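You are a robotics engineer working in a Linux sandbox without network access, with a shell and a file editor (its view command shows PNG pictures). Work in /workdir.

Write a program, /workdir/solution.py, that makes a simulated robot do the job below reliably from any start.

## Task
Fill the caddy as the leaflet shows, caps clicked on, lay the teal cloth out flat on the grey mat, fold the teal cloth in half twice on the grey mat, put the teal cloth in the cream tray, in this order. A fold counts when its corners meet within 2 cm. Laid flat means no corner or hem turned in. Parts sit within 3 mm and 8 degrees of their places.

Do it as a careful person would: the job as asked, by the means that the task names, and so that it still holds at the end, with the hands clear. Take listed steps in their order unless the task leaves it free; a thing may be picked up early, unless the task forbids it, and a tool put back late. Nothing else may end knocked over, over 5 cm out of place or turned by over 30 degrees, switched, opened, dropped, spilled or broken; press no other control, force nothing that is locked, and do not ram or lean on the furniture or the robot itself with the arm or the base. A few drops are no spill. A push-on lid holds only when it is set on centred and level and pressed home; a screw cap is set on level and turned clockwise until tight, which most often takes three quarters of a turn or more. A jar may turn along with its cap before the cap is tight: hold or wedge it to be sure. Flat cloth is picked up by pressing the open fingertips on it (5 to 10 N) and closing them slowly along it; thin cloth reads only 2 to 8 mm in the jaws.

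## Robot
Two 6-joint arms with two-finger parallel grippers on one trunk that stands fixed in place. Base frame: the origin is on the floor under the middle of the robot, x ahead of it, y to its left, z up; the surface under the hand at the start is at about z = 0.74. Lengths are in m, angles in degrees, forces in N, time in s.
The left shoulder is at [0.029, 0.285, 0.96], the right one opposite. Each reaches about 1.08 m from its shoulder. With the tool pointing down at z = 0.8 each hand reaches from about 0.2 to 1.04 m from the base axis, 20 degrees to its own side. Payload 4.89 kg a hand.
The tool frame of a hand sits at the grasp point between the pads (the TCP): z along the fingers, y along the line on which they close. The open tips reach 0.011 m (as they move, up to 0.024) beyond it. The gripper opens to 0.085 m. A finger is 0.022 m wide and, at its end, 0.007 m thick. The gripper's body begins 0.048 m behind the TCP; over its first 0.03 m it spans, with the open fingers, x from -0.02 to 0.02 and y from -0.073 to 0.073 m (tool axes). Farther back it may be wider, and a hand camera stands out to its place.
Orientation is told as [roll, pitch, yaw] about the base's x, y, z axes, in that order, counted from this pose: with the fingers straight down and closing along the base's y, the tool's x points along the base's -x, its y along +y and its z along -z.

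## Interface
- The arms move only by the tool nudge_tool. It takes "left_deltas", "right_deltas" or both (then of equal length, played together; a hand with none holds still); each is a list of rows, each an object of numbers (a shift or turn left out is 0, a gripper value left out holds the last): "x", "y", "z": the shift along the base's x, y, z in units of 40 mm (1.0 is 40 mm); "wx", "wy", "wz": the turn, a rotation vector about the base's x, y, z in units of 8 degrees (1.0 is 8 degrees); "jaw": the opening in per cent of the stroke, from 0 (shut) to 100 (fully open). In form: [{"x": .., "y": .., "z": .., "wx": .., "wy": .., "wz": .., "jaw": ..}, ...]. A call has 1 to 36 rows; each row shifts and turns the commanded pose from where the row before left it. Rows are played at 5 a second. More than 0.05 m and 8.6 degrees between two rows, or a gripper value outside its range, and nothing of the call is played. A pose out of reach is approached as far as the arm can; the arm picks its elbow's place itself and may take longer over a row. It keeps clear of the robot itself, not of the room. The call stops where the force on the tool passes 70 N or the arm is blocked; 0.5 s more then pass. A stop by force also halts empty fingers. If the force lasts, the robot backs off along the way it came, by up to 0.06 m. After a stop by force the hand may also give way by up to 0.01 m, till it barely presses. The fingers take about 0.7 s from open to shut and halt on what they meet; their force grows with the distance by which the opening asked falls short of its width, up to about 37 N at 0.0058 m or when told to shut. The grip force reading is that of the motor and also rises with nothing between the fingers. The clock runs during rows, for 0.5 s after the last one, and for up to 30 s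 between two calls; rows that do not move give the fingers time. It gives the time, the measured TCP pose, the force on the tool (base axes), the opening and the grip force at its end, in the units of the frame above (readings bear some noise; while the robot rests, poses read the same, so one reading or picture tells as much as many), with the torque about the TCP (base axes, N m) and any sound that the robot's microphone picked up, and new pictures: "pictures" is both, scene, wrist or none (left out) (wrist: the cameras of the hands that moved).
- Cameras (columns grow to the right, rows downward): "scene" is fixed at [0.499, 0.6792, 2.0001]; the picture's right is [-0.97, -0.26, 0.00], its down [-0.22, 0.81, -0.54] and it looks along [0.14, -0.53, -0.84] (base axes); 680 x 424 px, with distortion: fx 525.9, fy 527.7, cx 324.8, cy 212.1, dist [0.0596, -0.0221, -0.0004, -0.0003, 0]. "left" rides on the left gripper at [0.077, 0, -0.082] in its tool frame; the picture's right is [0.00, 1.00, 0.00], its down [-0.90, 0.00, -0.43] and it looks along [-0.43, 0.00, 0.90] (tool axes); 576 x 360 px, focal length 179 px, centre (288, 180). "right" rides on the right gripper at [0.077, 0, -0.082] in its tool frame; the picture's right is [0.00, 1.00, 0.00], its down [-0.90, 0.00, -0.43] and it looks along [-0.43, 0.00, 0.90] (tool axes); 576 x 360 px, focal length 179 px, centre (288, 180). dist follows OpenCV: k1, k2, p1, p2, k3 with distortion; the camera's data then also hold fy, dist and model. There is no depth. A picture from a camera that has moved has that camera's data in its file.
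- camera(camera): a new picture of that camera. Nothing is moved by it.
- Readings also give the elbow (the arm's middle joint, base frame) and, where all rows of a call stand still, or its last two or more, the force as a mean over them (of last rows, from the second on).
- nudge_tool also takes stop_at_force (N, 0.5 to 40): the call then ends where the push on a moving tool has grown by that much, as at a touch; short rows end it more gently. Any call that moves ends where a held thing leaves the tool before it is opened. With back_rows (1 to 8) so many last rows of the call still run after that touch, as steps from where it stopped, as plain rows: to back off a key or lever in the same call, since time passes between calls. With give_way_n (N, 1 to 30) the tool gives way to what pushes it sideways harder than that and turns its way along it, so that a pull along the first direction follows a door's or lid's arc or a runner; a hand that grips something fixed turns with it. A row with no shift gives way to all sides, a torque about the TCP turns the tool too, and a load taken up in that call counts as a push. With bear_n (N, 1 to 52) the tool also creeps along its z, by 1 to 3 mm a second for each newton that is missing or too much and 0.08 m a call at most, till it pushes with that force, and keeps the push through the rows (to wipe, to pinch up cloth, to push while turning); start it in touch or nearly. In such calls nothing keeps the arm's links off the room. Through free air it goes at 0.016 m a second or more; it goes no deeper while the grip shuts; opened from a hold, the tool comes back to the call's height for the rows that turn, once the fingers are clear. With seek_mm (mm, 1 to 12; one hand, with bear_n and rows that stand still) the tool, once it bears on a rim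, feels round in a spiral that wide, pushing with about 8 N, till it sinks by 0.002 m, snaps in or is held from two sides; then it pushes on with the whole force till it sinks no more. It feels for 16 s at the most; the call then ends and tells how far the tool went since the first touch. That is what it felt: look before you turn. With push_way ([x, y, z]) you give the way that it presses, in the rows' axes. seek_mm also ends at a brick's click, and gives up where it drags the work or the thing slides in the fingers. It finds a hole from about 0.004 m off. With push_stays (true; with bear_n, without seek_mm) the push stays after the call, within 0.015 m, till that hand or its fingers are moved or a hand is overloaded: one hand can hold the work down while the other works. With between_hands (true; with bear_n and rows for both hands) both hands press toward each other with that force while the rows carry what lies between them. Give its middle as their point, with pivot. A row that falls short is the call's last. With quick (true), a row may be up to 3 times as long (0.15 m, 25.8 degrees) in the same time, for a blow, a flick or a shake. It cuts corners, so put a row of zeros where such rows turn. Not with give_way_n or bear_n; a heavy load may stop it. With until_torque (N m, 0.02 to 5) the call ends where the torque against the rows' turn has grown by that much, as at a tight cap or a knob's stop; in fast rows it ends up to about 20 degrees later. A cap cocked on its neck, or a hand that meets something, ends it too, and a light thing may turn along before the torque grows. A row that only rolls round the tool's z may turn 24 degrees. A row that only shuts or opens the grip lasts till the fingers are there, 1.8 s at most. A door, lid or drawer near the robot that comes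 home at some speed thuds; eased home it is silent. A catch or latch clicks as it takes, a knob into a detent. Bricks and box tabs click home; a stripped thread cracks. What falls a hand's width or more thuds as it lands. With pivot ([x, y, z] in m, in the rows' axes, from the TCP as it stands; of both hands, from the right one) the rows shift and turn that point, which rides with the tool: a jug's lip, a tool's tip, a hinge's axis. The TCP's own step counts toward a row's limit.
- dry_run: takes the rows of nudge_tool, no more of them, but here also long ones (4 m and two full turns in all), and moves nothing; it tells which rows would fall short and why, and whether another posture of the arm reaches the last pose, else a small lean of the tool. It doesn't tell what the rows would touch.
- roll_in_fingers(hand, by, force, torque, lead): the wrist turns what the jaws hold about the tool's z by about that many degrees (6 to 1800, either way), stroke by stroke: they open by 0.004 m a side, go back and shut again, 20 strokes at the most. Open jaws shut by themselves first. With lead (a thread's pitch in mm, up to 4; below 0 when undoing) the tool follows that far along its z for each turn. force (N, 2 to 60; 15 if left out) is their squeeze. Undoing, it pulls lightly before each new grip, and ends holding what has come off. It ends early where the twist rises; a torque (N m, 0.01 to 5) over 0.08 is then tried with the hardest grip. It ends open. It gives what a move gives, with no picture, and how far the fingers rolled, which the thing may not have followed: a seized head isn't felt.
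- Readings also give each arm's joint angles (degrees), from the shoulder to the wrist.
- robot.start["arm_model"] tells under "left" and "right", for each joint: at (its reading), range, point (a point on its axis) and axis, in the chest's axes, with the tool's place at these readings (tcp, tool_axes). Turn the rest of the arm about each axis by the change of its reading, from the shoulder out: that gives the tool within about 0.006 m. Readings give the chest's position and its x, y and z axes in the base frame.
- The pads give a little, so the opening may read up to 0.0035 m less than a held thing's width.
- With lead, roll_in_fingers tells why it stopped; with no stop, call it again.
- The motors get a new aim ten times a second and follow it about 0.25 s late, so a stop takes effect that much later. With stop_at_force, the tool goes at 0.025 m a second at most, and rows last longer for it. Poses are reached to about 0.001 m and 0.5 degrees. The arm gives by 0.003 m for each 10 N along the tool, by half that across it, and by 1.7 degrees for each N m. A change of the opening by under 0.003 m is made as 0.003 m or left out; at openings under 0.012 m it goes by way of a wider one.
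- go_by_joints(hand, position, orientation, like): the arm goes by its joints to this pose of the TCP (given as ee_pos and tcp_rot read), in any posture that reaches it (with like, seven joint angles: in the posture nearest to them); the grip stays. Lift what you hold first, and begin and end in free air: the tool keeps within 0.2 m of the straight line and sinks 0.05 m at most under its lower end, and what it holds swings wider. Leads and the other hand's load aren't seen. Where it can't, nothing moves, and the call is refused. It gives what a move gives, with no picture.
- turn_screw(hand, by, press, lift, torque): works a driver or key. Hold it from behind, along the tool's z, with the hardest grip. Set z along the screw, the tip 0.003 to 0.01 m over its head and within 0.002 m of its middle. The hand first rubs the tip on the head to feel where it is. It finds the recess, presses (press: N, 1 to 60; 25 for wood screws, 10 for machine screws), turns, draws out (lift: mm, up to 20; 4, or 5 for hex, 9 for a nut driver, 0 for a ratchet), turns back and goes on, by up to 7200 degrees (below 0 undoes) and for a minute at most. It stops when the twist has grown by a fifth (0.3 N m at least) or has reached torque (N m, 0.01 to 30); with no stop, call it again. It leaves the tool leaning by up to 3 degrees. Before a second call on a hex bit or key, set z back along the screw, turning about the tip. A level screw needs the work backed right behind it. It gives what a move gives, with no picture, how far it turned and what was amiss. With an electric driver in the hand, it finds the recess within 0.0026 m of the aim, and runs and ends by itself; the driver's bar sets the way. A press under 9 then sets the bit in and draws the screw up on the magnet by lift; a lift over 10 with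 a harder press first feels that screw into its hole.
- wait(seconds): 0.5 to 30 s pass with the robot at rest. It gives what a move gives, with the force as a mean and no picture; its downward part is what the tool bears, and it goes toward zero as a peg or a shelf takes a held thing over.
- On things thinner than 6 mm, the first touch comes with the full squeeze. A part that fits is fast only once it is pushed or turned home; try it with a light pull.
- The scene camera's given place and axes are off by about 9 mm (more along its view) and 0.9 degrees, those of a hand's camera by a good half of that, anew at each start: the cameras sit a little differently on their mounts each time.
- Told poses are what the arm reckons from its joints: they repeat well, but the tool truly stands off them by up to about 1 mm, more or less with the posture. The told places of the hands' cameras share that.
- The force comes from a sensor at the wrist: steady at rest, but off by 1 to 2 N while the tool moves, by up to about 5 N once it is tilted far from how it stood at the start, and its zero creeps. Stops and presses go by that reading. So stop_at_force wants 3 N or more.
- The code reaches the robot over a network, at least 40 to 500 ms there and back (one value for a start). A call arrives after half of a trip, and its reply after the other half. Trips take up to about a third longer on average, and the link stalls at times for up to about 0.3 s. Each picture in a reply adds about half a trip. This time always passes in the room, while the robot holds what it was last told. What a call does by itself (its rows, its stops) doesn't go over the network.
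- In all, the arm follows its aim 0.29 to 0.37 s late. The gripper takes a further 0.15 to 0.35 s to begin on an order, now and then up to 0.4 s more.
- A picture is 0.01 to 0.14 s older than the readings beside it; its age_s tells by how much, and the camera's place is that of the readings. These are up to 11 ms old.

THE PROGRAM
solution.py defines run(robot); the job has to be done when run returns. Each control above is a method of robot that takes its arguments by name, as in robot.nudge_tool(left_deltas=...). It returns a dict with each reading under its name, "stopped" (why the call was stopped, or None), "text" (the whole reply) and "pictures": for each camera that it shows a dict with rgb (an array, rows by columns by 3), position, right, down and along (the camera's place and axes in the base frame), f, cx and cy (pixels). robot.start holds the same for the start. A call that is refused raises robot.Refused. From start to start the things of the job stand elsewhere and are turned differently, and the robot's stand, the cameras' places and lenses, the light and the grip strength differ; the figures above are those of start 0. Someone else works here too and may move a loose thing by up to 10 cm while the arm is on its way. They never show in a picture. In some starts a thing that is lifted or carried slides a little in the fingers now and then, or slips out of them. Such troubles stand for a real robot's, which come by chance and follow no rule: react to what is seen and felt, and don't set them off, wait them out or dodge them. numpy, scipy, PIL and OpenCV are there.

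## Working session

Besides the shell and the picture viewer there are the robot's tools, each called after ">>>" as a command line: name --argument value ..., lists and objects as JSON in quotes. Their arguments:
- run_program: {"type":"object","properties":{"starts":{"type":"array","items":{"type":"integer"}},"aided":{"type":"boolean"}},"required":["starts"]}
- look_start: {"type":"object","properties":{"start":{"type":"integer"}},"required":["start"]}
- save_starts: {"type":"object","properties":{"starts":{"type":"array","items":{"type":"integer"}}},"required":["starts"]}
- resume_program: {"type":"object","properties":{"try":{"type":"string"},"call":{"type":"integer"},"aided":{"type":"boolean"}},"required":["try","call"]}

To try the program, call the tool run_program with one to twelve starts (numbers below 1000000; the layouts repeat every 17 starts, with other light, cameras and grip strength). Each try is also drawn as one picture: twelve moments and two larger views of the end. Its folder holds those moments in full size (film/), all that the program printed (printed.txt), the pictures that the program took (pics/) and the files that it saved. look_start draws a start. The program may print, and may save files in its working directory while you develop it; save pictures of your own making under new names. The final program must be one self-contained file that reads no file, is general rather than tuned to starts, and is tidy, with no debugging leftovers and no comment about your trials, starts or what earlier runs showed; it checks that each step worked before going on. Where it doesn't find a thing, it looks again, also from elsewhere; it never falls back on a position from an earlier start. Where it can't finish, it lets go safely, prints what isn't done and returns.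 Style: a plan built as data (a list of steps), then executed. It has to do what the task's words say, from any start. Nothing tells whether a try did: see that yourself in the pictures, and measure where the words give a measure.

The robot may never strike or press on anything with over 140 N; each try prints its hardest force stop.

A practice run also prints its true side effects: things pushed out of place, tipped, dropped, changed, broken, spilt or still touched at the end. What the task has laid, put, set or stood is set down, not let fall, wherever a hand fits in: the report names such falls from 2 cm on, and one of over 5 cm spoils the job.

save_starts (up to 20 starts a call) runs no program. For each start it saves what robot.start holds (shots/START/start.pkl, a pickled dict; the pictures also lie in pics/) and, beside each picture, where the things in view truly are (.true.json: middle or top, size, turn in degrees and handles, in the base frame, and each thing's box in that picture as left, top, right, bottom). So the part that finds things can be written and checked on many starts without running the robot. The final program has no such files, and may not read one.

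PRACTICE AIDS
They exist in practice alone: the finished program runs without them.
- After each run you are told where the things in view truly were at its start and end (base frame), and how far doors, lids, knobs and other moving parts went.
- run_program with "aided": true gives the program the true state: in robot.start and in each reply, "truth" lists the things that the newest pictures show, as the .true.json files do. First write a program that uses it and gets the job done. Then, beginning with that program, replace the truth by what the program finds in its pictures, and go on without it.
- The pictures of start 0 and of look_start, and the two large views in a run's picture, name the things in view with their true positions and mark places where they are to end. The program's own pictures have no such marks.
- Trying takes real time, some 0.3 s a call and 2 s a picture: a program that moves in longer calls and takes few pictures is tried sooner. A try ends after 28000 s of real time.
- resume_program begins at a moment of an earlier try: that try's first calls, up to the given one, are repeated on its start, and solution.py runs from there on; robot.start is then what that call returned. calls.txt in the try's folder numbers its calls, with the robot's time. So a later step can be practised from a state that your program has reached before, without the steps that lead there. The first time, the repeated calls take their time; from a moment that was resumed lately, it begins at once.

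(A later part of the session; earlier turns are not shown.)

```bash
cd /workdir && cat dev/i_spread.py dev/g_cloth.py
```

```text
# ---------------------------------------------------------------- spreading the cloth

LANE = -0.09
FLAT_AHEAD = -0.02
ALONG_HEM, OFF_HEM = 0.042, 0.022
DIAGONAL = CLOTH_SIDE * 2 ** 0.5


def take_tip(place, hand, tip, along, yaw=0.0, clear=0.008):
    """Pinches the cloth a little way in from a point of its outline: at a corner, on the hem that runs most this way."""
    hem, other_hem = sorted(tip.hems, key=lambda h: -h @ along)
    for more, force in ((0.0, 8), (0.008, 10), (0.014, 12)):
        if 70 < tip.angle < 125:
            xy, way = tip.xy + (ALONG_HEM + more / 2) * hem + OFF_HEM * other_hem, hem
        else:
            xy, way = tip.xy + (0.045 + more / 2) * tip.inward, tip.inward
        usual = closing_along(way, yaw - 20 * SIDE[hand])
        turned = next((y for y in (usual, wrap(usual + 180), 0.0) if clear_of_caddy(place, xy, y)), -90.0)
        if pinch(place, {hand: (xy, down(turned))}, 0.048 + more, clear, force):
            return
    raise Lost("the cloth can't be pinched up")


def put_down(place, hand):
    rig = place.rig
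    rig.shift(0.025, **{hand: tips_over(place, hand, tips_of(rig, hand), 0.012, down(rig.yaw(hand)))})
    release(place, hand)


def trail(place, hand):
    """Lets the cloth hang from the hand and drags it down along the mat: its lowest corner comes to lie last."""
    rig, side, other = place.rig, SIDE[hand], OTHER[hand]
    axes = down(rig.yaw(hand))

    def over(left, height):
        return {hand: tips_over(place, hand, place.spot(LANE, 0.03 + left * side), height, axes)}

    place.fly(**{other: aside(place, other)})
    here = tips_of(rig, hand)
    carry(place, {hand: tips_over(place, hand, here, max(here[2], 0.2), axes)}, over(-0.1, 0.42), still=2)
    carry(place, over(-0.14, 0.37), over(0.17, 0.08), over(0.22, 0.07), step=0.03)
    return look_at_cloth(place, other, place.spot(LANE, -0.06 * side), 0.91)


def take_diagonal(place, hand, doubtful=False):
    """From one hold anywhere, goes from corner to corner till the hands hold two opposite ones. Gives their distance.

    A doubtful first hold is given up in any case."""
    rig = place.rig
    for count in range(8):
        outline, other = trail(place, hand), OTHER[hand]
        tip = outline.end(-SIDE[hand] * heading(place.mat.yaw + 90))
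        length = dist(at(tip.xy, 0), tips_of(rig, hand))
        note('trail', round(length, 3), round(tip.angle), held(place))  #DEV
        show('trail', outline, [tip.xy], place.spot(LANE, 0.03))  #DEV
        if doubtful or length < 0.275:
            put_down(place, hand)
            place.fly(**{hand: aside(place, hand)})
        take_tip(place, other, tip, (-1) ** count * heading(place.mat.yaw))
        if not doubtful and length >= 0.275:
            width = stretch(place, {each: down(rig.yaw(each)) for each in HANDS}, 0.25, DIAGONAL - 0.045)
            if width > 0.28:
                return width
            release(place, hand, gap=0.06)
        hand, doubtful = other, False
    raise Lost("the cloth doesn't hang out to its length")


def stretch(place, axes, height, most):
    """Lifts the cloth with both hands and draws them apart till it is taut. Gives the width at which it just is."""
    rig, middle = place.rig, place.spot(-0.03, 0.0)
    left, right = (tips_of(rig, hand)[:2] for hand in HANDS)
    width = max(0.17, min(dist(left, right), most) - 0.03)
    askew, stations = wrap(bearing(left - right) - 90 - place.mat.yaw), []
    for share in np.linspace(0, 1, 2 + int(abs(askew) / 25)):
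        angle = (1 - share) * askew
        tools = {hand: turn(share * rig.twist(rig.axes(hand), axes[hand])) @ rig.axes(hand) for hand in HANDS}
        stations.append(abreast(place, (1 - share) * (left + right) / 2 + share * middle, place.mat.yaw + angle,
                                np.interp(abs(angle), [30, 60], [width, max(width, dist(left, right))]),
                                np.interp(share, [0, 1], [0.14 - 0.06 * (abs(askew) > 45), height]), tools))
    carry(place, *stations, step=0.03, still=2)

    def pull():
        return (rig.force("right") - rig.force("left"))[:2] @ heading(place.mat.yaw + 90) / 2

    slack = pull()
    while width < most:
        width += 0.012
        carry(place, abreast(place, middle, place.mat.yaw, width, height, axes), still=3)
        if pull() - slack > 0.9:
            break
    note('stretch', round(width, 3), round(pull() - slack, 1), round(slack, 1), held(place))  #DEV
    return width - 0.008 - 0.004 * (pull() - slack)


def drag_down(place, axes, width, way):
    """Lays what hangs from both hands by drawing it toward the robot as they sink; way lists (ahead, height)."""
    carry(place, *(abreast(place, place.spot(ahead, 0.0), place.mat.yaw, width, height, axes) for ahead, height in way),
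          step=0.025)


def take_neighbours(place, width):
    """From two opposite corners, lays a triangle and moves the right hand to its point."""
    rig = place.rig
    axes = {hand: down(rig.yaw(hand)) for hand in HANDS}
    drag_down(place, axes, width, ((0.09, 0.24), (0.09, 0.21), (-0.1, 0.05), (-0.15, 0.014)))
    release(place, "right")
    outline = look_at_cloth(place, "right", place.spot(-0.03, -0.03))
    tip = outline.end(heading(place.mat.yaw))
    show('triangle', outline, [tip.xy], place.spot(-.02, 0))  #DEV
    take_tip(place, "right", tip, -heading(place.mat.yaw + 90), yaw=65)


def whole_hems(place, outline, flaw):
    """Pairs of grips near two corners that a whole hem joins, for both hands to reach; the best first.

    Corners that are held come to lie best, so a hem that ends at the flaw, if one is given, goes before the others."""
    corners, found = [tip for tip in outline.corners() if 65 < tip.angle < 115], []
    for left in corners:
        for right in corners:
            way, length = unit(left.xy - right.xy), dist(left.xy, right.xy)
            askew = abs(wrap(bearing(way) - place.mat.yaw - 90))
            if not (CLOTH_SIDE - 0.03 < length < CLOTH_SIDE + 0.015 and askew < 100):
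                continue
            grips, bent = {}, np.abs(outline.depth(np.linspace(left.xy, right.xy, 30))).max()
            for hand, tip in zip(HANDS, (left, right)):
                hem, other_hem = sorted(tip.hems, key=lambda h: -SIDE[hand] * h @ way)
                xy = tip.xy + ALONG_HEM * hem + OFF_HEM * other_hem
                yaw = closing_along(hem, np.clip(bearing(way) - 90 - 90 * SIDE[hand], -70, 70))
                behind_other_hand = other_hem @ heading(place.mat.yaw) > 0.7
                grips[hand] = (xy, down(yaw, 20 * behind_other_hand * np.sign(other_hem @ heading(yaw)) * heading(yaw)))
                tool = tips_over(place, hand, xy, 0.0, grips[hand][1]).axes
                if not (tool[2, 2] < -0.85 and abs(tool[2, 1]) < 0.05 and place.table.covers(tip.xy, -0.005)
                        and clear_of_caddy(place, xy, yaw)):
                    bent = np.inf
            if bent < 0.025:
                flaws = abs(left.angle - 90) + abs(right.angle - 90) + 1000 * (bent + abs(length - CLOTH_SIDE))
                turned_over = (outline.centre - left.xy) @ across(way) > 0
                leaves_flaw = flaw is not None and min(dist(flaw, left.xy), dist(flaw, right.xy)) > 0.06
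                found.append((flaws + askew / 9 + 25 * turned_over + 50 * leaves_flaw, grips))
    return [grips for _, grips in sorted(found, key=lambda f: f[0])]


def pinch_both(place, grips, gap):
    """Pinches with both hands; one that gets nothing tries again farther in, wider and harder."""
    inward, empty = unit(grips["right"][0] - grips["left"][0]), HANDS
    for count in range(3):
        tries = {hand: (grips[hand][0] + 0.003 * count * SIDE[hand] * inward, grips[hand][1]) for hand in empty}
        holding = pinch(place, tries, gap + 0.006 * count, force=PINCH_FORCE + 2 * count)
        empty = [hand for hand in empty if hand not in holding]
        if not empty:
            return
    raise Lost("the cloth can't be pinched up")


def far_hem_grips(place, outline):
    """Places inside the hem that lies farthest ahead, to draw the cloth by, and the length of that hem."""
    left, right = (outline.end(heading(place.mat.yaw + 45 * SIDE[hand]), 0.008).xy for hand in HANDS)
    way, length = unit(left - right), dist(left, right)
    middle = outline.edge((left + right) / 2 + 0.05 * across(way), -across(way)) + 0.04 * across(way)
    middle = max((middle, (left + right) / 2 + 0.04 * across(way)), key=lambda xy: xy @ across(way))
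    half = max(length / 2 - 0.05, 0.088)
    return {hand: (middle + SIDE[hand] * half * way, down(closing_along(way))) for hand in HANDS}, length


def draw_onto_mat(place, grips, hem_length):
    """With both hands pressing on the cloth, slides it square onto the mat and draws its far hem straight."""
    rig = place.rig
    slack = CLOTH_SIDE - hem_length
    width = dist(grips["left"][0], grips["right"][0]) + (slack if 0 < slack < 0.04 else 0.0)
    goal = {hand: tips_over(place, hand, place.spot(FLAT_AHEAD + CLOTH_SIDE / 2 - 0.04, SIDE[hand] * width / 2), 0.0,
                            down(place.mat.yaw), rig.gap(hand)) for hand in HANDS}
    for _ in range(3):
        if rig.move(0.01, 1, dict(bear_n=9, push_way=DOWNWARD), **goal) or not rig.felt_leave():
            break
    rise(place, HANDS, 0.04)


def lay_over_edge(place):
    """Lays the cloth down with its held hem just beyond the table's edge, where that falls straight by its own weight,
    and slides it back onto the mat. False if too little of it lay on the table: the left hand then still holds it."""
    rig, edge = place.rig, place.table.low[0]
    askew = wrap(bearing(tips_of(rig, "left") - tips_of(rig, "right")) - place.mat.yaw - 90)
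    axes = {hand: down(rig.yaw(hand) - askew) for hand in HANDS}
    width = stretch(place, axes, 0.31, CLOTH_SIDE - 0.03)
    drag_down(place, axes, width, ((edge + 0.29, 0.3), (edge + 0.29, 0.26), (edge + 0.07, 0.045), (edge - 0.03, 0.012)))
    rig.set_gap(right=0.04)
    rise(place, ["right"], 0.06)
    outline = look_at_cloth(place, "right", place.spot(edge + 0.09, -0.05), 0.95)
    grips, hem_length = far_hem_grips(place, outline)
    depth = min((xy - place.spot(edge, 0.0)) @ heading(place.mat.yaw) for xy, _ in grips.values())
    note('edge', round(depth, 3), round(hem_length, 3))  #DEV
    show('edge', outline, [g[0] for g in grips.values()], place.spot(-.06, 0))  #DEV
    if depth < 0.1 or hem_length < 0.17 or outline.depth([xy for xy, _ in grips.values()]).min() < 0.005:
        carry(place, {"left": tips_over(place, "left", tips_of(rig, "left"), 0.06, axes["left"])})
        return False
    press_on(place, {"right": grips["right"]}, 0.07, 6, push_stays=True)
    rig.set_gap(left=0.04)
    rise(place, ["left"], 0.06)
    press_on(place, {"left": grips["left"]}, 0.07, 6)
    draw_onto_mat(place, grips, hem_length)
    return True


def tauten(place, quad):
    """Presses on two opposite corners and draws them apart by as much as they lack; then the other two."""
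    rig = place.rig
    for ahead in (1, -1):
        ends = {hand: quad.point(ahead * SIDE[hand], SIDE[hand]) for hand in HANDS}
        way, slack = unit(ends["left"] - ends["right"]), DIAGONAL - dist(*ends.values())
        grips = {hand: (xy - SIDE[hand] * 0.06 * way, down(closing_along(across(way)))) for hand, xy in ends.items()}
        press_on(place, grips, 0.05, 8)
        out = at(way * np.clip(slack / 2 + 0.003, 0.003, 0.02), 0.0)
        rig.move(0.003, 2, dict(bear_n=8, push_way=DOWNWARD),
                 **{hand: Pose(rig.position(hand) + SIDE[hand] * out) for hand in HANDS})
        rise(place, HANDS, 0.04)


def far_curls(place, quad):
    """How high the two far corners curl up: seen at a slant, they then reach beyond the far hem."""
    ahead = heading(quad.yaw)
    place.fly(0.83, 2, **{hand: place.hover(hand, quad.point(-0.25, 0.85 * SIDE[hand]), 0.83, quad.yaw, lean=25 * ahead)
                          for hand in HANDS})
    curls = {}
    for hand in HANDS:
        view, corner = place.rig.look(hand), quad.point(1, SIDE[hand])
        grid = around(corner, 0.07)
        teal = view.sample(grid.pixels(view, CLOTH_Z), view.colour("teal")) > 0.5
        teal = cv2.morphologyEx(teal.astype(np.uint8), cv2.MORPH_OPEN, disc(1.5)) > 0
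        curls[hand] = np.max((grid.xy[teal] - corner) @ ahead, initial=0.0) / 1.8
        c = truth(); note('curl', hand, round(1000 * curls[hand], 1), round(1000 * (c[np.argmin(np.linalg.norm(c[:, :2] - corner, axis=1)), 2] - MAT_Z)))  #DEV
    wide(place, 'curl')  #DEV
    return curls


def lay_out(place, outline, flaw, setbacks):
    """Picks the cloth up as it lies and lays it out anew; after each setback in a row, by another hold."""
    hems = whole_hems(place, outline, flaw) if outline.area > 0.6 * CLOTH_SIDE ** 2 else []
    if setbacks < len(hems):
        grips = hems[setbacks]
        show('hem', outline, [g[0] for g in grips.values()], place.spot(-.02, 0)); note('hem', [bearing(g[1][:, 1]) - 90 for g in grips.values()])  #DEV
        pinch_both(place, grips, 0.048)
    else:
        hand = "left" if (outline.centre - place.mat.centre) @ heading(place.mat.yaw + 90) > -0.03 else "right"
        place.fly(**{OTHER[hand]: aside(place, OTHER[hand])})
        if outline.area < 0.5 * CLOTH_SIDE ** 2:
            outline = look_at_cloth(place, hand, outline.centre)
        tip = outline.end(heading(place.mat.yaw + (30 + 70 * ((setbacks - len(hems)) % 3)) * SIDE[hand]))
        show('heap', outline, [tip.xy])  #DEV
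        take_tip(place, hand, tip, -heading(place.mat.yaw), clear=0.012)
        take_neighbours(place, take_diagonal(place, hand))
    for _ in range(3):
        if lay_over_edge(place):
            return
        take_neighbours(place, take_diagonal(place, "left", doubtful=True))
    raise Lost("the cloth doesn't hang open")


def let_cloth_go(place):
    """Sets down on the mat whatever the hands still hold of the cloth."""
    rig = place.rig
    holding = [hand for hand in HANDS if EMPTY_GAP < rig.gap(hand) < 0.012]
    for hand in HANDS:
        if hand not in holding:
            place.fly(**{hand: aside(place, hand)})
    if holding:
        for height in (0.2, 0.02):
            rig.shift(0.03, **{hand: tips_over(place, hand, place.spot(-0.03, 0.18 * SIDE[hand] * (len(holding) - 1) / 2),
                                               height, down(rig.yaw(hand))) for hand in holding})
        release(place, *holding)


def lay_flat(place):
    """Lays the cloth out, and again from a better hold, till all its four hems show straight and at full length."""
    tautened, laid, setbacks = False, 0, 0
    for _ in range(24):
        outline = overview(place)
        quad, share = Quad(outline, place.mat.yaw), outline.area / CLOTH_SIDE ** 2
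        note('quad', quad.sides, round(quad.ragged, 4), quad.lacks, round(quad.skew, 1), round(quad.yaw), quad.centre - place.mat.centre)  #DEV
        show('laid', outline, quad.corners, place.spot(-.02, 0))  #DEV
        short, lenience = CLOTH_SIDE - quad.sides.min(), 0.001 * np.clip(laid - 1, 0, 4)
        flaw = quad.corners[np.argmin(np.linalg.norm(quad.corners - quad.centre, axis=1) - quad.lacks)]
        nearly = share > 0.97 and short < 0.016 and on_mat(place, outline.points, 0.02)
        if nearly and not tautened:
            curls = far_curls(place, quad)
            for hand in HANDS:
                if curls[hand] > (0.009 if hand == opener(place) else 0.016) + 2 * lenience:
                    nearly, flaw = False, quad.point(1, SIDE[hand])
        uneven = max(short, quad.ragged + 0.001, quad.lacks.max() - 0.001)
        if nearly and uneven < (0.009 + lenience if tautened else 0.006) and on_mat(place, outline.points, 0.003):
            return
        try:
            tautened = nearly and not tautened
            if tautened:
                note('TAUTEN')  #DEV
                tauten(place, quad)
            else:
                lay_out(place, outline, flaw if share > 0.93 else None, setbacks + (laid % 3 == 0 < laid))
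                laid, setbacks = laid + 1, 0
        except Lost as trouble:
            note('LOST', trouble)  #DEV
            setbacks += 1
            let_cloth_go(place)
    raise Failed("the cloth doesn't come to lie flat")


# ---------------------------------------------------------------- seeing the cloth

CLOTH_SIDE = 0.295
CLOTH_Z = MAT_Z + 0.001
Tip = namedtuple("Tip", "xy inward angle hems")


class Outline:
    """The cloth's silhouette on the table, as a closed line of evenly spaced points."""
    STEP = 0.002

    def __init__(self, grid, mask):
        self.grid, self.mask = grid, mask
        self.area = mask.sum() * grid.cell ** 2
        self.centre = grid.xy[mask].mean(0)
        line = max(cv2.findContours(mask.astype(np.uint8), cv2.RETR_EXTERNAL, cv2.CHAIN_APPROX_NONE)[0], key=len)
        line = ndimage.gaussian_filter1d(grid.low + line[:, 0, ::-1] * grid.cell, 1.0, axis=0, mode="wrap")
        if cv2.contourArea(line.astype(np.float32), oriented=True) < 0:
            line = line[::-1]
        way = np.r_[0, np.cumsum(np.linalg.norm(np.diff(line, axis=0), axis=1))]
        self.points = np.column_stack([np.interp(np.arange(0, way[-1], self.STEP), way, line[:, k]) for k in (0, 1)])

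    def along(self, index, length):
        return self.points[(index + int(round(length / self.STEP))) % len(self.points)]

    def tip(self, index, length=0.03):
        xy = self.points[index]
        hems = [unit(self.along(index, s * length) - self.along(index, s * 0.004)) for s in (1, -1)]
        angle = (bearing(hems[1]) - bearing(hems[0])) % 360
        return Tip(xy, heading(bearing(hems[0]) + angle / 2), angle, hems)

    def end(self, way, slack=0.02):
        """The sharpest point among those that lie farthest this way."""
        reach = self.points @ way
        near = np.flatnonzero(reach > reach.max() - slack)
        return self.tip(min(near, key=lambda k: self.tip(k, 0.016).angle - 1500 * reach[k]))

    def corners(self):
        """The points at which the outline turns by about a right angle."""
        angles = np.array([self.tip(k, 0.024).angle for k in range(len(self.points))])
        sharpest = angles == ndimage.minimum_filter1d(angles, 25, mode="wrap")
        return [self.tip(k, 0.05) for k in np.flatnonzero(sharpest & (angles < 125))]

    def depth(self, xy):
        """How far these points lie inside the outline; below zero, outside."""
        xy = np.atleast_2d(xy)
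        away = np.linalg.norm(xy[:, None] - self.points, axis=-1).min(1)
        return np.where(self.grid.read(self.mask, xy) > 0.5, away, -away)

    def edge(self, start, way):
        """Where a ray from inside leaves the cloth."""
        ray = start + np.arange(0, 0.3, 0.0002)[:, None] * way
        return ray[np.argmax(self.grid.read(self.mask, ray) < 0.5)]

    def yaw(self, about=0.0):
        return about + wrap(cv2.minAreaRect((self.points * 1000).astype(np.float32))[2] - about, 90)


class Quad:
    """Four straight hems fitted to an outline. Its own axes u (ahead) and v (left) run from -1 to 1."""
    SIGNS = ((1, 1), (-1, 1), (-1, -1), (1, -1))

    def __init__(self, outline, about=0.0):
        axes = frame(outline.yaw(about))
        ends = [np.argmax(outline.points @ (axes @ signs)) for signs in self.SIGNS]
        lines = []
        for first, last in zip(ends, np.roll(ends, -1)):
            hem = np.roll(outline.points, -first, 0)[:max((last - first) % len(outline.points), 8)]
            hem = hem[len(hem) // 8:len(hem) - len(hem) // 8]
            line = cv2.fitLine((hem * 1000).astype(np.float32), cv2.DIST_HUBER, 1.5, 0.01, 0.01).ravel().astype(float)
            lines.append((across(line[:2]), across(line[:2]) @ line[2:] / 1000))
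        self.corners = np.array([np.linalg.lstsq([a[0], b[0]], [a[1], b[1]], rcond=None)[0]
                                 for a, b in zip(lines[-1:] + lines, lines)])
        self.centre = self.corners.mean(0)
        self.length = (dist(self.point(1, 1), self.point(-1, 1)) + dist(self.point(1, -1), self.point(-1, -1))) / 2
        self.width = (dist(self.point(1, 1), self.point(1, -1)) + dist(self.point(-1, 1), self.point(-1, -1))) / 2
        self.sides = np.linalg.norm(self.corners - np.roll(self.corners, -1, 0), axis=1)
        self.yaw = bearing(self.point(1, 0) - self.point(-1, 0))
        self.skew = abs(wrap(bearing(self.point(0, 1) - self.point(0, -1)) - self.yaw - 90))
        border = np.vstack([np.linspace(a, b, 40)[7:-7] for a, b in zip(self.corners, np.roll(self.corners, -1, 0))])
        self.ragged = np.abs(outline.depth(border)).max()
        self.lacks = -outline.depth(self.corners)

    def point(self, u, v):
        return sum((1 + u * su) * (1 + v * sv) / 4 * corner for (su, sv), corner in zip(self.SIGNS, self.corners))


def see_cloth(views, grid):
    """The outline of the largest teal patch, or None."""
    mask = (overhead(views, grid, "teal", CLOTH_Z, 12) > 0.5).astype(np.uint8)
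    mask = cv2.morphologyEx(cv2.morphologyEx(mask, cv2.MORPH_OPEN, disc(1.5)), cv2.MORPH_CLOSE, disc(0.003 / grid.cell))
    labels, _ = ndimage.label(mask)
    mask = labels == 1 + np.argmax(np.bincount(labels.ravel(), minlength=2)[1:])
    if mask.sum() * grid.cell ** 2 < 0.001:
        return None
    hidden = ~np.any([view.sees(grid.pixels(view, CLOTH_Z)) for view in views], 0)
    hull = cv2.fillConvexPoly(np.zeros(mask.shape, np.uint8), cv2.convexHull(cv2.findNonZero(mask.astype(np.uint8))), 1)
    outline = Outline(grid, ndimage.binary_fill_holes(mask | (hull & cv2.dilate(hidden.astype(np.uint8), disc(3)) > 0)))
    outline.views = views  #DEV
    return outline


def around(xy, reach=0.3):
    return Grid(xy - reach, xy + reach, 0.001)


def show(name, outline, marks=(), middle=None, reach=0.23):  #DEV
    middle = outline.centre if middle is None else middle  #DEV
    grid = Grid(middle - reach, middle + reach, reach / 200)  #DEV
    total, count = 0, 0  #DEV
    for view in outline.views:  #DEV
        pixels = grid.pixels(view, CLOTH_Z); w = view.sees(pixels)[..., None] + 1e-6 * view.sample(pixels, np.ones_like(view.clear))[..., None]; w = w / np.linalg.norm(lifted(grid.xy, CLOTH_Z) - view.origin, axis=-1)[..., None] ** 12  #DEV
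        total, count = total + view.sample(pixels) * w, count + w  #DEV
    image = np.clip(total / (count + 1e-9), 0, 255).astype(np.uint8)[:400, :400][::-1, ::-1, ::-1].copy()  #DEV
    dot = lambda xy: tuple(399 - int(v) for v in np.round(grid.index(xy))[::-1])  #DEV
    for p in outline.points[::3]: cv2.circle(image, dot(p), 0, (0, 255, 255))  #DEV
    for p in marks: cv2.circle(image, dot(p), 3, (0, 0, 255), -1)  #DEV
    t = getattr(globals().get('SPY'), 'truth', {}).get('teal cloth')  #DEV
    for k, p in enumerate(t['own_corners'] if t else []):  #DEV
        cv2.circle(image, dot(p[:2]), 4, (255, 0, 255), 1); cv2.putText(image, str(k), dot(np.array(p[:2]) + [0, .008]), 0, .4, (255, 0, 255))  #DEV
    if t:  #DEV
        c = np.array(t['own_corners']); d = [int(1000 * dist(c[i], c[j])) for i, j in ((0, 1), (1, 2), (2, 3), (3, 0), (0, 2), (1, 3))]  #DEV
        cv2.putText(image, f"{t['lies_open']} {d}", (2, 394), 0, .5, (255, 255, 0), 1)  #DEV
        note('TRUE', name, round(outline.area, 4), t['lies_open'], d, np.round((c[:, 2] - MAT_Z) * 1000).astype(int), t['top_z'])  #DEV
    keep(name, image)  #DEV
```

```bash
cd /workdir && cat dev/x_util.py dev/x_g2.py dev/x_all.py dev/devlog.py dev/c_rig.py; cat t_sum.py n.sh sheet.py
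```

```text
def truth(): return np.array(SPY.truth['teal cloth']['own_corners'])
def held(place):
    if 'teal cloth' not in SPY.truth: return None
    c=truth()-MAT_Z*UP; out={}
    for h in HANDS:
        if place.rig.gap(h)<.01:
            d=np.linalg.norm(c-tips_of(place.rig,h),axis=1); out[h[0]]=(int(d.argmin()),int(d.min()*1000))
    return out
def handpics(place,name):
    ims=[np.clip(place.rig.look(h).raw[90:290,188:388,::-1],0,255).astype(np.uint8) for h in HANDS]
    keep(name,np.vstack([cv2.resize(i,(400,400))[100:300] for i in ims]))
def scenepic(place,name,z=.8,xy=None):
    v=place.rig.look('scene'); u,w=v.project(at(place.spot(0,0) if xy is None else xy,z)).astype(int)
    keep(name,cv2.resize(np.clip(v.raw[max(w-100,0):w+100,max(u-100,0):u+100,::-1],0,255).astype(np.uint8),(400,400),interpolation=cv2.INTER_CUBIC))
def crop(place,h,name,label=''):
    im=cv2.resize(np.clip(place.rig.look(h).raw[100:280,198:378,::-1],0,255).astype(np.uint8),(400,400),interpolation=cv2.INTER_CUBIC)
    cv2.putText(im,label,(2,394),0,.7,(255,255,0),2); keep(name,im)
def status(place,name):
    o=overview(place); show(name,o,[],place.spot(-.02,0)); return o
def plough(place,h,edge,out,gap,lean0,lean1,fixed,force=8,outside=.004,about=0,tilt=0):
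    """outer finger's pad starts `outside` beyond the edge; fixed=1: inner finger stays, 0: symmetric"""
    rig=place.rig; yaw=closing_along(out,about)
    def pose(g,lean):
        ax=turn(at(out,0)*tilt)@down(yaw,-lean*out); s=np.sign(ax[:2,1]@out)
        pad=edge+(outside-(gap-g)*(1+fixed)/2)*out
        tip=at(pad,MAT_Z)+.007*np.sin(np.radians(lean))*UP+.011*abs(ax[2,0])*UP
        return Pose(tip-s*ax[:,1]*g/2-tip_reach(g)*ax[:,2],ax,g)
    p=pose(gap,lean0)
    place.fly(LOW_TRAVEL_Z,**{h:p._replace(position=p.position+.035*UP)})
    rig.shift(.015,1,**{h:p._replace(position=p.position+.006*UP)})
    rig.play({h:[{}]*5},bear_n=force,push_way=DOWNWARD)
    dz=rig.position(h)[2]-p.position[2]; note('press',round(dz*1000,1),rig.force(h),rig.reply[h+'_moment'])
    path=[pose(g,l) for g,l in zip(np.linspace(gap,0,11)[1:],np.linspace(lean0,lean1,11)[1:])]
    path=[q._replace(position=at(q.position,rig.position(h)[2]+q.position[2]-p.position[2])) for q in path]
    rig.go(h,*path,still=2,bear_n=force,push_way=DOWNWARD)
    rig.shift(.008,2,**{h:Pose(rig.position(h)+.016*UP,gap=0.0)})
    return rig.gap(h)
def errors(angle):
    c=truth(); loc=(c[:,:2]-c[:,:2].mean(0))@frame(angle)
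    note('ERR',[(int(round(1000*a)),int(round(1000*b)),round(1000*(z-MAT_Z),1)) for (a,b),z in zip(loc,c[:,2])])
def hang(place,name):
    place.rig.look('scene'); c=truth()-MAT_Z*UP; hs=[h for h in HANDS if place.rig.gap(h)<.012]
    note('hang',name,np.round(1000*(tips_of(place.rig,hs[0])[2]-c[:,2])).astype(int) if hs else None,[int(1000*dist(c[i],c[j])) for i,j in ((0,1),(1,2),(2,3),(3,0),(0,2),(1,3))])
class TimeUp(Exception): pass
def limit(place,seconds):
    fly=place.fly
    def capped(*a,**k):
        if place.rig.reply['time']>seconds: raise TimeUp()
        return fly(*a,**k)
    place.fly=capped

def true_thing(thing):
    n={'putty pot':'cleaning putty pot'}.get(thing.name,thing.name.replace(' cap',' bottle cap'))
    return SPY.truth.get(n)
def off(thing,xy):
    t=true_thing(thing)
    return None if t is None or xy is None else np.round((np.array(xy[:2])-t['centre'][:2])*1000,1)
def true_of(thing):
    t=true_thing(thing); return t and (t['centre'],t['tilt'],t['foot_top_z'][0])
def inhand(rig,thing):
    t=true_thing(thing); return t and (np.round(rig.axes(WORKER).T@(np.array(t['centre'])-rig.position(WORKER))*1000,1),t['tilt'])
def corner_state(place,name):
    place.rig.look('scene'); c=truth()
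    note('STATE',name,np.round((c[:,2]-MAT_Z)*1000).astype(int),[int(1000*dist(c[i,:2],c[j,:2])) for i,j in ((0,1),(1,2),(2,3),(3,0),(0,2),(1,3))])
    return c
def closeup(place,h,xy,name,yaw=0,z=.8,lean=(0,0),back=.0):
    ax=down(yaw,lean)
    v=place.look_from(h,Pose(at(xy+back*heading(yaw),z),place.rig.leaning(h,at(xy,z),ax),STROKE),.84)
    u,w=v.project(at(xy,MAT_Z)).astype(int); r=60
    im=np.clip(v.raw[max(w-r,0):w+r,max(u-r,0):u+r,::-1],0,255).astype(np.uint8)
    keep(name,cv2.resize(im,(400,400),interpolation=cv2.INTER_CUBIC))

def fake_caddy(place):
    place.caddy=Caddy(place.spot(.083,-.34),place.mat.yaw); place.placed={t:SOCKET_FLOOR_Z for t in [*BOTTLES.values(),*TOOLS]}
def variant():
    q=open('/workdir/queue.txt').read().split('\n'); open('/workdir/queue.txt','w').write('\n'.join(q[1:])); note('VARIANT',q[0]); return eval('dict('+q[0]+')')
def wide(place,name):
    for h in HANDS:
        keep(name,cv2.resize(np.clip(place.rig.look(h).raw[20:300,148:428,::-1],0,255).astype(np.uint8),(400,400),interpolation=cv2.INTER_CUBIC))
def packet_closeups(place,name='cu'):
    c=truth()[:,:2].mean(0); h=opener(place); place.fly(**{OTHER[h]:aside(place,OTHER[h])})
    closeup(place,h,c,name,0,.80,back=.03)
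    place.fly(**{h:aside(place,h)})
def run(robot):
    global CLOTHLOG
    CLOTHLOG=False
    place=Workplace(robot); rig=place.rig
    get_bearings(place); fake_caddy(place); limit(place,680)
    try:
        lay_flat(place); note('DONE lay_flat',rig.reply['time']); del place.fly
        for step in (fold_once,fold_again,packet_closeups,put_in_tray):
            step(place); note('DONE',step.__name__,rig.reply['time'])
    except (TimeUp,Lost) as e: note('END',repr(e))
def run(robot):
    global CLOTHLOG; CLOTHLOG=False
    place=Workplace(robot); rig=place.rig
    get_bearings(place)
    try:
        measure_caddy(place)
        for f,t in [(set_in_socket,t) for t in BOTTLES.values()]+[(put_cap_on,c) for c in CAPS]+[(set_in_socket,t) for t in TOOLS]:
            try: f(place,t)
            except Failed as e: note('FAILED',e); print(e)
        check_caddy(place)
    except Exception: note('CRASH',_tb.format_exc()); print('caddy crash')
    note('DONE caddy',rig.reply['time'])
    limit(place,rig.reply['time']+800)
    for again in range(2):
        try:
            for step in (lay_flat,fold_once,fold_again,put_in_tray):
                step(place); note('DONE',step.__name__,rig.reply['time'])
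            break
        except Lost as e: note('END',repr(e)); print(e); let_cloth_go(place)
        except (TimeUp,Failed) as e: note('END',repr(e)); print(repr(e)); break

import pickle as _pickle, time as _time, traceback as _tb, builtins as _bi, sys as _sys
class _Spy:
    def __init__(s, robot):
        s._r=robot; s.start=robot.start; s.Refused=robot.Refused; s.n=0; s.f=open('log.pkl','wb'); s.t=open('log.txt','w'); s.truth={}
        s._put(('start',{},robot.start))
    def _put(s,e):
        name,k,r=e; r=dict(r)
        for t in r.get('truth',[]): s.truth[t['name']+('_top' if 'top' in t else '')]=t
        if r.get('pictures'):
            r['pictures']={c:{**{a:b for a,b in p.items() if a!='rgb'},'png':cv2.imencode('.png',np.asarray(p['rgb']))[1]} for c,p in r['pictures'].items()}
        _pickle.dump((name,k,r),s.f); s.f.flush()
    def note(s,*a):
        with np.printoptions(precision=4,suppress=True): _bi.print('#',s.n,*a,file=s.t,flush=True)
    def __getattr__(s,name):
        fn=getattr(s._r,name)
        def call(**k):
            r=fn(**k); s.n+=1; s._put((name,k,r))
            who=_sys._getframe(1); names=[]
            while who and len(names)<7: names.append(who.f_code.co_name); who=who.f_back
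            names=[n for n in names if n not in('play','move','go','look','run','_run','<module>','<listcomp>','<genexpr>')][:2]
            line=f"{s.n} {r.get('time','')} {name[:5]} {'<'.join(names)} {k.get('camera','')}"
            for h in('left','right'):
                if h+'_deltas' in k or (name=='wait'): line+=f" {h[0].upper()} {r[h+'_ee_pos']} {r[h+'_tcp_rot']} F{r.get(h+'_mean force',r[h+'_contact_force'])} g{r[h+'_finger_gap']} {r[h+'_grasp_force']}"
            known=('time','left_','right_','chest','left joints','right joints','taken')
            line+=' '+' | '.join(l.replace('the force on the tool changed by as much as was asked; the commanded pose now lies on the row','TOUCH@').split('@')[0][:150] for l in r['text'].split('\n') if not l.startswith(known+('stops so far','hardest')))
            c=[t for t in r.get('truth',[]) if t['name']=='teal cloth']
            if c and CLOTHLOG: line+=f"\n      cloth {c[0]['own_corners']} {c[0]['lies_open']} {c[0]['top_z']}"
            _bi.print(line,file=s.t,flush=True)
            return r
        return call
CLOTHLOG=True
SPY=None
def note(*a):
    if SPY: SPY.note(*a)
    else: _bi.print(*a)
def keep(name,img):
    if SPY: cv2.imwrite(f'{SPY.n:04d}_{name}.png',img)
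_run=run
def run(robot):
    global SPY
    SPY=_Spy(robot); t=_time.time()
    try: _run(SPY)
    except Exception: note(_tb.format_exc()); _bi.print('CRASH',_tb.format_exc()[-400:])
    _bi.print('real',round(_time.time()-t))
def resume(robot, folder):
    import os
    L=[]
    with open('/workdir/runs/'+folder+'/log.pkl','rb') as f:
        while len(L)<60:
            try: e=_pickle.load(f)
            except Exception: break
            for p in (e[2].get('pictures') or {}).values():
                if 'png' in p: p['rgb']=cv2.imdecode(p.pop('png'),1)
            L.append(e)
    class Fake:
        start=L[0][2]; n=0
        def __getattr__(s,name):
            def call(**k):
                s.n+=1; return L[s.n][2]
            return call
    place=Workplace(Fake()); get_bearings(place)
    place.rig.robot=robot; place.rig.reply=robot.wait(seconds=0.5)
    return place
def cloth_truth(place,name='scene'):
    place.rig.look(name); t=SPY.truth['teal cloth']; return np.array(t['own_corners'])
# ---------------------------------------------------------------- moving the arms

Pose = namedtuple("Pose", "position axes gap", defaults=(None, None))
ROW_SHIFT, ROW_TURN, MOST_ROWS = 0.04, 8.0, 36


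class Rig:
    """The robot, driven by absolute poses."""

    def __init__(self, robot):
        self.robot = robot
        self.reply = robot.start
        self.snaps = 0
        self.cameras = {name: Camera() for name in HANDS + ("scene",)}
        self.models = {hand: ArmModel(robot.start["arm_model"][hand], robot.start["chest position"],
                                      robot.start["chest axes"]) for hand in HANDS}

    def position(self, hand):
        return np.array(self.reply[hand + "_ee_pos"], float)

    def axes(self, hand):
        return Rotation.from_euler("xyz", self.reply[hand + "_tcp_rot"], degrees=True).as_matrix() @ FINGERS_DOWN

    def gap(self, hand):
        return self.reply[hand + "_finger_gap"]

    def force(self, hand):
        return np.array(self.reply.get(hand + "_mean force", self.reply[hand + "_contact_force"]), float)

    def reaches(self, hand, position, axes):
        model = self.models[hand]
        return model.solve(np.asarray(position), axes, model.zero) is not None

    def leaning(self, hand, positions, axes, level=False):
        """The axes, leant away from the shoulder no more than it takes to reach all the positions.

        With level, both finger tips stay equally high."""
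        positions = np.atleast_2d(positions)
        hinge = at(-across(unit(positions.mean(0)[:2] - self.models[hand].points[0, :2])), 0)
        if level:
            hinge = axes[:, 1] * np.sign(hinge @ axes[:, 1])
        for degrees in range(0, 56, 5):
            leant = turn(hinge * degrees) @ axes
            if all(self.reaches(hand, p, leant) for p in positions):
                return leant
        return self.leaning(hand, positions, axes) if level else leant

    def yaw(self, hand):
        return wrap(bearing(self.axes(hand)[:, 1]) - 90)

    def rows(self, paths, step, still):
        """Rows that take each hand through its poses; the hands pass their n-th poses together."""
        now = {hand: Pose(self.position(hand), self.axes(hand), self.gap(hand)) for hand in paths}
        rows = {hand: [] for hand in paths}
        for k in range(max(map(len, paths.values()))):
            legs = {}
            for hand, path in paths.items():
                goal, here = path[min(k, len(path) - 1)], now[hand]
                now[hand] = Pose(*(old if new is None else new for old, new in zip(here, goal)))
                legs[hand] = (now[hand].position - here.position, self.twist(here.axes, now[hand].axes), goal.gap)
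            count = max(1, *(int(np.ceil(max(np.linalg.norm(shift) / step, np.linalg.norm(twist) / ROW_TURN) - 1e-6))
                             for shift, twist, _ in legs.values()))
            for hand, (shift, twist, gap) in legs.items():
                row = dict(zip(("x", "y", "z", "wx", "wy", "wz"),
                               (np.r_[shift / ROW_SHIFT, twist / ROW_TURN] / count).tolist()))
                if gap is not None:
                    row["jaw"] = float(np.clip(100 * gap / STROKE, 0, 100))
                rows[hand] += [dict(row) for _ in range(count)]
        return {hand: rows[hand] + [{} for _ in range(still)] for hand in paths}

    @staticmethod
    def twist(start, goal):
        """The turn between two tool attitudes that doesn't pass the end of the wrist's range."""
        vector = rotvec(goal @ start.T)
        change = bearing(-goal[:, 0]) - bearing(-start[:, 0])
        if abs(change) > 170 and change * vector[2] < 0 and np.linalg.norm(vector) > 90:
            return vector - 360 * unit(vector)
        return vector

    def play(self, rows, **options):
        count = len(next(iter(rows.values())))
        for first in range(0, count, MOST_ROWS):
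            part = {hand + "_deltas": own[first:first + MOST_ROWS] for hand, own in rows.items()}
            self.reply = self.robot.nudge_tool(**part, **options)
            self.snaps += any(sound in str(self.reply.get("heard")) for sound in ("snap", "click"))
            if self.reply["stopped"] or "out of reach" in self.reply["text"]:
                return False
        return True

    def move(self, step=ROW_SHIFT, still=0, options=None, **paths):
        """Moves hands through poses (one or a list each); False if the robot stopped on the way."""
        paths = {hand: [path] if isinstance(path, Pose) else path for hand, path in paths.items()}
        return self.play(self.rows(paths, step, still), **(options or {}))

    def go(self, hand, *poses, step=ROW_SHIFT, still=0, **options):
        return self.move(step, still, options, **{hand: list(poses)})

    def felt_leave(self):
        return "left the tool" in (self.reply["stopped"] or "")

    def shift(self, step=ROW_SHIFT, still=0, **poses):
        """Moves hands to one pose each, also past a stop for something that left the fingers."""
        for _ in range(4):
            arrived = self.move(step, still, **poses)
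            if arrived or not self.felt_leave():
                return arrived
        return False

    def set_gap(self, **gaps):
        rows = {hand: [{"jaw": float(np.clip(100 * gap / STROKE, 0, 100))}] for hand, gap in gaps.items()}
        if not self.play(rows):
            self.play(rows)

    def view(self, name, picture):
        return View(picture, self.cameras[name], self.gap(name) if name in HANDS else None)

    def look(self, name):
        return self.view(name, self.robot.camera(camera=name)["pictures"][name])


import re,glob,sys,numpy as np,itertools
def spread(line):
    c=np.array([[float(v) for v in m] for m in re.findall(r'\((-?\d+), (-?\d+), (?:np.float64\()?(-?[\d.]+)',line)])
    return int(max(np.linalg.norm(a-b) for a,b in itertools.combinations(c,2)))
for f in sorted(glob.glob(f'/workdir/runs/{sys.argv[1]}_*/log.txt')):
    out=[]; last=''; t0=0
    for l in open(f):
        if not l.startswith('# '): continue
        w=l.split(); k=w[2]
        if k=='DONE': out.append(f"[{w[3].replace('lay_','').replace('fold_','').replace('put_in_','')} #{w[1]} {float(w[4])-t0:.0f}s]"); t0=float(w[4])
        elif k=='TRUE':
            last=w[3]
            if last=='laid': out.append(w[5])
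            if last=='heap': out.append('H')
            if last=='hem': out.append('h')
            if last=='trail': out.append('t')
            if last=='bare': out.append('b')
        elif k=='TAUTEN': out.append('T')
        elif k in('LOST','END','FAILED','SLIP'): out.append('!'+w[1]+' '+' '.join(w[3:])[:34]+'!')
        elif k=='ERR' and last in('fold2','tray'): out.append(f'{last[0]}{spread(l)}')
    print(f.split('start')[1][:-8],' '.join(out))
#!/bin/bash
# n.sh run start regex [width]
grep -E "^# [0-9]+ ($3)" runs/$1_start$2/log.txt | sed -E 's/np.float64//g; s/array//g; s/ +/ /g; s/\[ /[/g; s/([0-9]\.[0-9]{4})[0-9]+/\1/g; s/^# //' | cut -c1-${4:-170}
import sys,glob,logs
import cv2,numpy as np
# sheet.py RUN pattern cols size [starts] : one row (or more) per start
n=int(sys.argv[1]); pat=sys.argv[2]; cols=int(sys.argv[3]); sz=int(sys.argv[4]); only=sys.argv[5:]
ims=[]; flow=pat.endswith('+'); pat=pat.rstrip('+')
for d in logs.runs(n):
    s=d.split('start')[-1]
    if only and s not in only: continue
    fs=sorted(f for p in pat.split(',') for f in glob.glob(d+'/[0-9][0-9][0-9][0-9]_'+p+'.png'))
    for f in fs:
        im=cv2.imread(f); k=sz/max(im.shape[:2]); im=cv2.resize(im,None,fx=k,fy=k,interpolation=cv2.INTER_AREA); t=np.zeros((sz,sz,3),np.uint8); t[:im.shape[0],:im.shape[1]]=im[:sz,:sz]
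        cv2.putText(t,s+' '+f.split('/')[-1][:-4].lstrip('0'),(2,11),0,.4,(0,255,255)); ims.append(t)
    while len(ims)%cols and not flow: ims.append(np.zeros((sz,sz,3),np.uint8))
while len(ims)%cols: ims.append(np.zeros((sz,sz,3),np.uint8))
cv2.imwrite('v/a.png',np.vstack([np.hstack(ims[i:i+cols]) for i in range(0,len(ims),cols)]))
```

```bash
cd /workdir && for s in 71 73 75 76 77 79 80 81 82; do echo "== $s"; ./n.sh 049 $s 'strip|ERR|HANG|foldedge|gaps|quad' 190 | awk '/strip/{buf=""} {buf=buf"\n"$0} END{print buf}' | head -9; done
```

```text
== 71

206 strip [0.1495 0.2928 0.1496 0.2953] 59.8 bared [8.6296 6.7692 5.3269] ends [2.3125 0. ]
206 ERR [(-2, -148, (3.0)), (-4, 146, (10.0)), (3, 148, (1.0)), (3, -147, (2.0))]
209 foldedge 5.7 147.9
216 gaps {'left': (0.0033, 30.8), 'right': (0.0043, 30.7)}
223 ERR [(20, -9, (32.0)), (-27, 0, (35.0)), (-9, 7, (31.0)), (16, 2, (29.0))]
223 HANG [[20, -16], [-27, -8], [-10, -1], [15, -5]]
230 quad [0.1503 0.159 0.1626 0.1402] 0.0063 [0.0017 0.0043 0.0174 0.0077] 1.6 1 [-0.0206 -0.0034]
230 ERR [(6, -8, (1.0)), (-2, 7, (13.0)), (-2, 12, (1.0)), (-2, -10, (1.0))]
== 73

236 strip [0.1489 0.294 0.148 0.2953] 60.1 bared [6.7037 6.5 6.2692] ends [1.8125 2.3125]
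236 ERR [(2, 149, (1.0)), (-3, 145, (3.0)), (-2, -146, (3.0)), (3, -149, (1.0))]
239 foldedge 7.6 145.1
246 gaps {'left': (0.0029, 22.2), 'right': (0.0044, 21.9)}
253 ERR [(-11, 2, (28.0)), (-13, -3, (34.0)), (11, -8, (34.0)), (13, 9, (26.0))]
253 HANG [[-11, 6], [-12, 1], [12, -4], [13, 13]]
260 quad [0.1516 0.1391 0.1568 0.1462] 0.0018 [0.0078 0.0049 0.0012 0.0121] 1.6 -1 [-0.0187 -0.0022]
260 ERR [(-5, 3, (1.0)), (-3, 0, (3.0)), (10, -9, (1.0)), (-1, 5, (1.0))]
== 75

215 strip [0.1491 0.2953 0.151 0.2948] -60.8 bared [7.7778 8.5 9.8462] ends [1.5 1.5]
215 ERR [(-5, 148, (8.0)), (-3, -147, (5.0)), (6, -148, (7.0)), (2, 147, (4.0))]
218 foldedge 6.8 146.9
225 gaps {'left': (0.0024, 21.8), 'right': (0.0036, 22.1)}
232 ERR [(21, 11, (36.0)), (-16, -5, (34.0)), (-17, -5, (28.0)), (13, 0, (30.0))]
232 HANG [[24, 21], [-14, 5], [-15, 5], [15, 10]]
239 quad [0.1612 0.1476 0.1571 0.1407] 0.0025 [0.0182 0.0032 0.005 0.0045] 2.5 0 [-0.014 0.0111]
239 ERR [(9, 14, (1.0)), (-2, -7, (8.0)), (-4, -11, (7.0)), (-2, 4, (1.0))]
== 76

154 strip [0.1557 0.2899 0.1353 0.2957] 59.8 bared [7.6111 7.1154 6.6923] ends [2.5 2.5]
154 ERR [(-3, 146, (5.0)), (-3, -144, (10.0)), (2, -148, (4.0)), (4, 147, (2.0))]
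157 foldedge 9.4 143.8
164 gaps {'left': (0.0041, 12.5), 'right': (0.0032, 21.1)}
171 ERR [(-18, 1, (33.0)), (17, -5, (37.0)), (7, 2, (28.0)), (-6, 3, (28.0))]
171 HANG [[-16, 5], [19, -1], [9, 6], [-4, 7]]
178 quad [0.1559 0.1494 0.1566 0.1441] 0.0019 [0.0052 0.0063 0.0023 0.0037] 0.0 2 [-0.0186 -0.0043]
178 ERR [(-4, -1, (9.0)), (9, -2, (1.0)), (0, 2, (1.0)), (-4, 1, (4.0))]
== 77

230 strip [0.1485 0.2916 0.1507 0.2963] -60.3 bared [8.0741 8.1538 9.3462] ends [2.375 2.1875]
230 ERR [(-5, 147, (3.0)), (4, 149, (1.0)), (6, -148, (2.0)), (-5, -147, (4.0))]
233 foldedge 7.7 146.1
240 gaps {'left': (0.002, 11.9), 'right': (0.0036, 37.8)}
247 ERR [(22, 4, (33.0)), (23, -2, (30.0)), (-26, -7, (30.0)), (-19, 5, (33.0))]
247 HANG [[18, -2], [19, -8], [-30, -13], [-23, -1]]
254 quad [0.1602 0.1593 0.1577 0.1403] 0.0023 [0.0074 0.0148 0.0031 0.0044] 1.4 -1 [-0.0169 0.0046]
254 ERR [(7, 1, (1.0)), (-1, 3, (2.0)), (-5, -11, (4.0)), (-2, 6, (7.0))]
== 79

258 strip [0.1483 0.2946 0.1516 0.2947] 60.6 bared [5.3889 6.5 5.0192] ends [1.5625 2.5 ]
258 ERR [(4, 147, (1.0)), (-2, 144, (3.0)), (-5, -145, (3.0)), (3, -146, (1.0))]
261 foldedge 8.2 145.6
268 gaps {'left': (0.0041, 6.2), 'right': (0.0019, 31.7)}
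275 ERR [(-1, 9, (28.0)), (-7, -6, (37.0)), (5, -6, (32.0)), (3, 3, (26.0))]
275 HANG [[-5, 8], [-10, -7], [2, -7], [-1, 2]]
282 quad [0.1541 0.1536 0.1572 0.1416] 0.0017 [0.0075 0.0055 0.0063 0.0119] 1.1 2 [-0.0174 -0.004 ]
282 ERR [(-2, 7, (2.0)), (1, -4, (5.0)), (6, -3, (1.0)), (-4, 1, (1.0))]
== 80

193 strip [0.1551 0.2919 0.1478 0.2946] -59.1 bared [10.5 8.8654 8.0577] ends [1.0625 1.3125]
193 ERR [(-3, 148, (5.0)), (-3, -147, (8.0)), (1, -147, (6.0)), (5, 146, (2.0))]
196 foldedge 7.9 147.3
203 gaps {'left': (0.0021, 8.6), 'right': (0.0036, 34.1)}
210 ERR [(21, 5, (31.0)), (-11, 3, (33.0)), (-11, -3, (30.0)), (2, -6, (27.0))]
210 HANG [[17, 1], [-15, -1], [-15, -7], [-2, -10]]
217 quad [0.1508 0.1209 0.1575 0.1523] 0.0027 [0.0164 -0.002 0.0075 0.0053] 7.1 6 [-0.0137 -0.0026]
217 ERR [(6, 3, (1.0)), (-3, 2, (13.0)), (-3, -1, (11.0)), (1, -4, (3.0))]
== 81

190 strip [0.1486 0.2935 0.1519 0.2955] 59.7 bared [6.5556 7.8654 7.0192] ends [5.875 3. ]
190 ERR [(0, 146, (24.0)), (-11, 141, (16.0)), (9, -144, (1.0)), (2, -143, (3.0))]
193 foldedge 8.6 145.6
200 gaps {'left': (0.0032, 40.8), 'right': (0.0015, 40.9)}
207 ERR [(-17, -9, (30.0)), (-14, -12, (38.0)), (14, 12, (30.0)), (16, 8, (35.0))]
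207 HANG [[-21, -3], [-18, -6], [10, 18], [12, 14]]
214 quad [0.1596 0.1708 0.1523 0.1399] 0.0025 [0.01 0.004 0.0251 0.002 ] 7.7 4 [-0.018 -0.003]
214 ERR [(-6, -17, (19.0)), (0, -11, (21.0)), (-4, 13, (5.0)), (9, 14, (4.0))]
== 82

354 strip [0.1473 0.2919 0.15 0.2969] -60.5 bared [8.6852 7.5 10. ] ends [2.1875 2.9375]
354 ERR [(6, -149, (4.0)), (-3, -145, (4.0)), (-7, 146, (11.0)), (4, 148, (1.0))]
357 foldedge 6.0 146.7
364 gaps {'left': (0.0036, 34.7), 'right': (0.0036, 8.9)}
371 ERR [(-9, -6, (28.0)), (-12, 9, (34.0)), (20, 9, (35.0)), (2, -12, (31.0))]
371 HANG [[-15, -4], [-18, 11], [14, 11], [-4, -10]]
378 quad [0.1578 0.1406 0.1543 0.1466] 0.0017 [0.0142 0.001 0.0039 0.0058] 3.7 2 [-0.0155 0.0055]
378 ERR [(-4, -6, (6.0)), (-3, 4, (8.0)), (10, 8, (1.0)), (-3, -7, (5.0))]
```

```bash
cd /workdir && python3 sheet.py 49 'f2,fold2' 6 260 71 75 76 79 81 && ls runs | sed 's/_start.*//' | uniq -c | tail -30 | tr '\n' ' '
```

```text
      1 020       1 021       1 022       1 023       1 024      12 025      12 026       1 027       1 028       1 029       1 030       1 031       1 032       1 033       1 034       1 035       1 036      12 037       1 038       1 039       1 040       1 041      12 042      12 043      12 044       1 045       1 046       1 047      12 048      12 049 
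```

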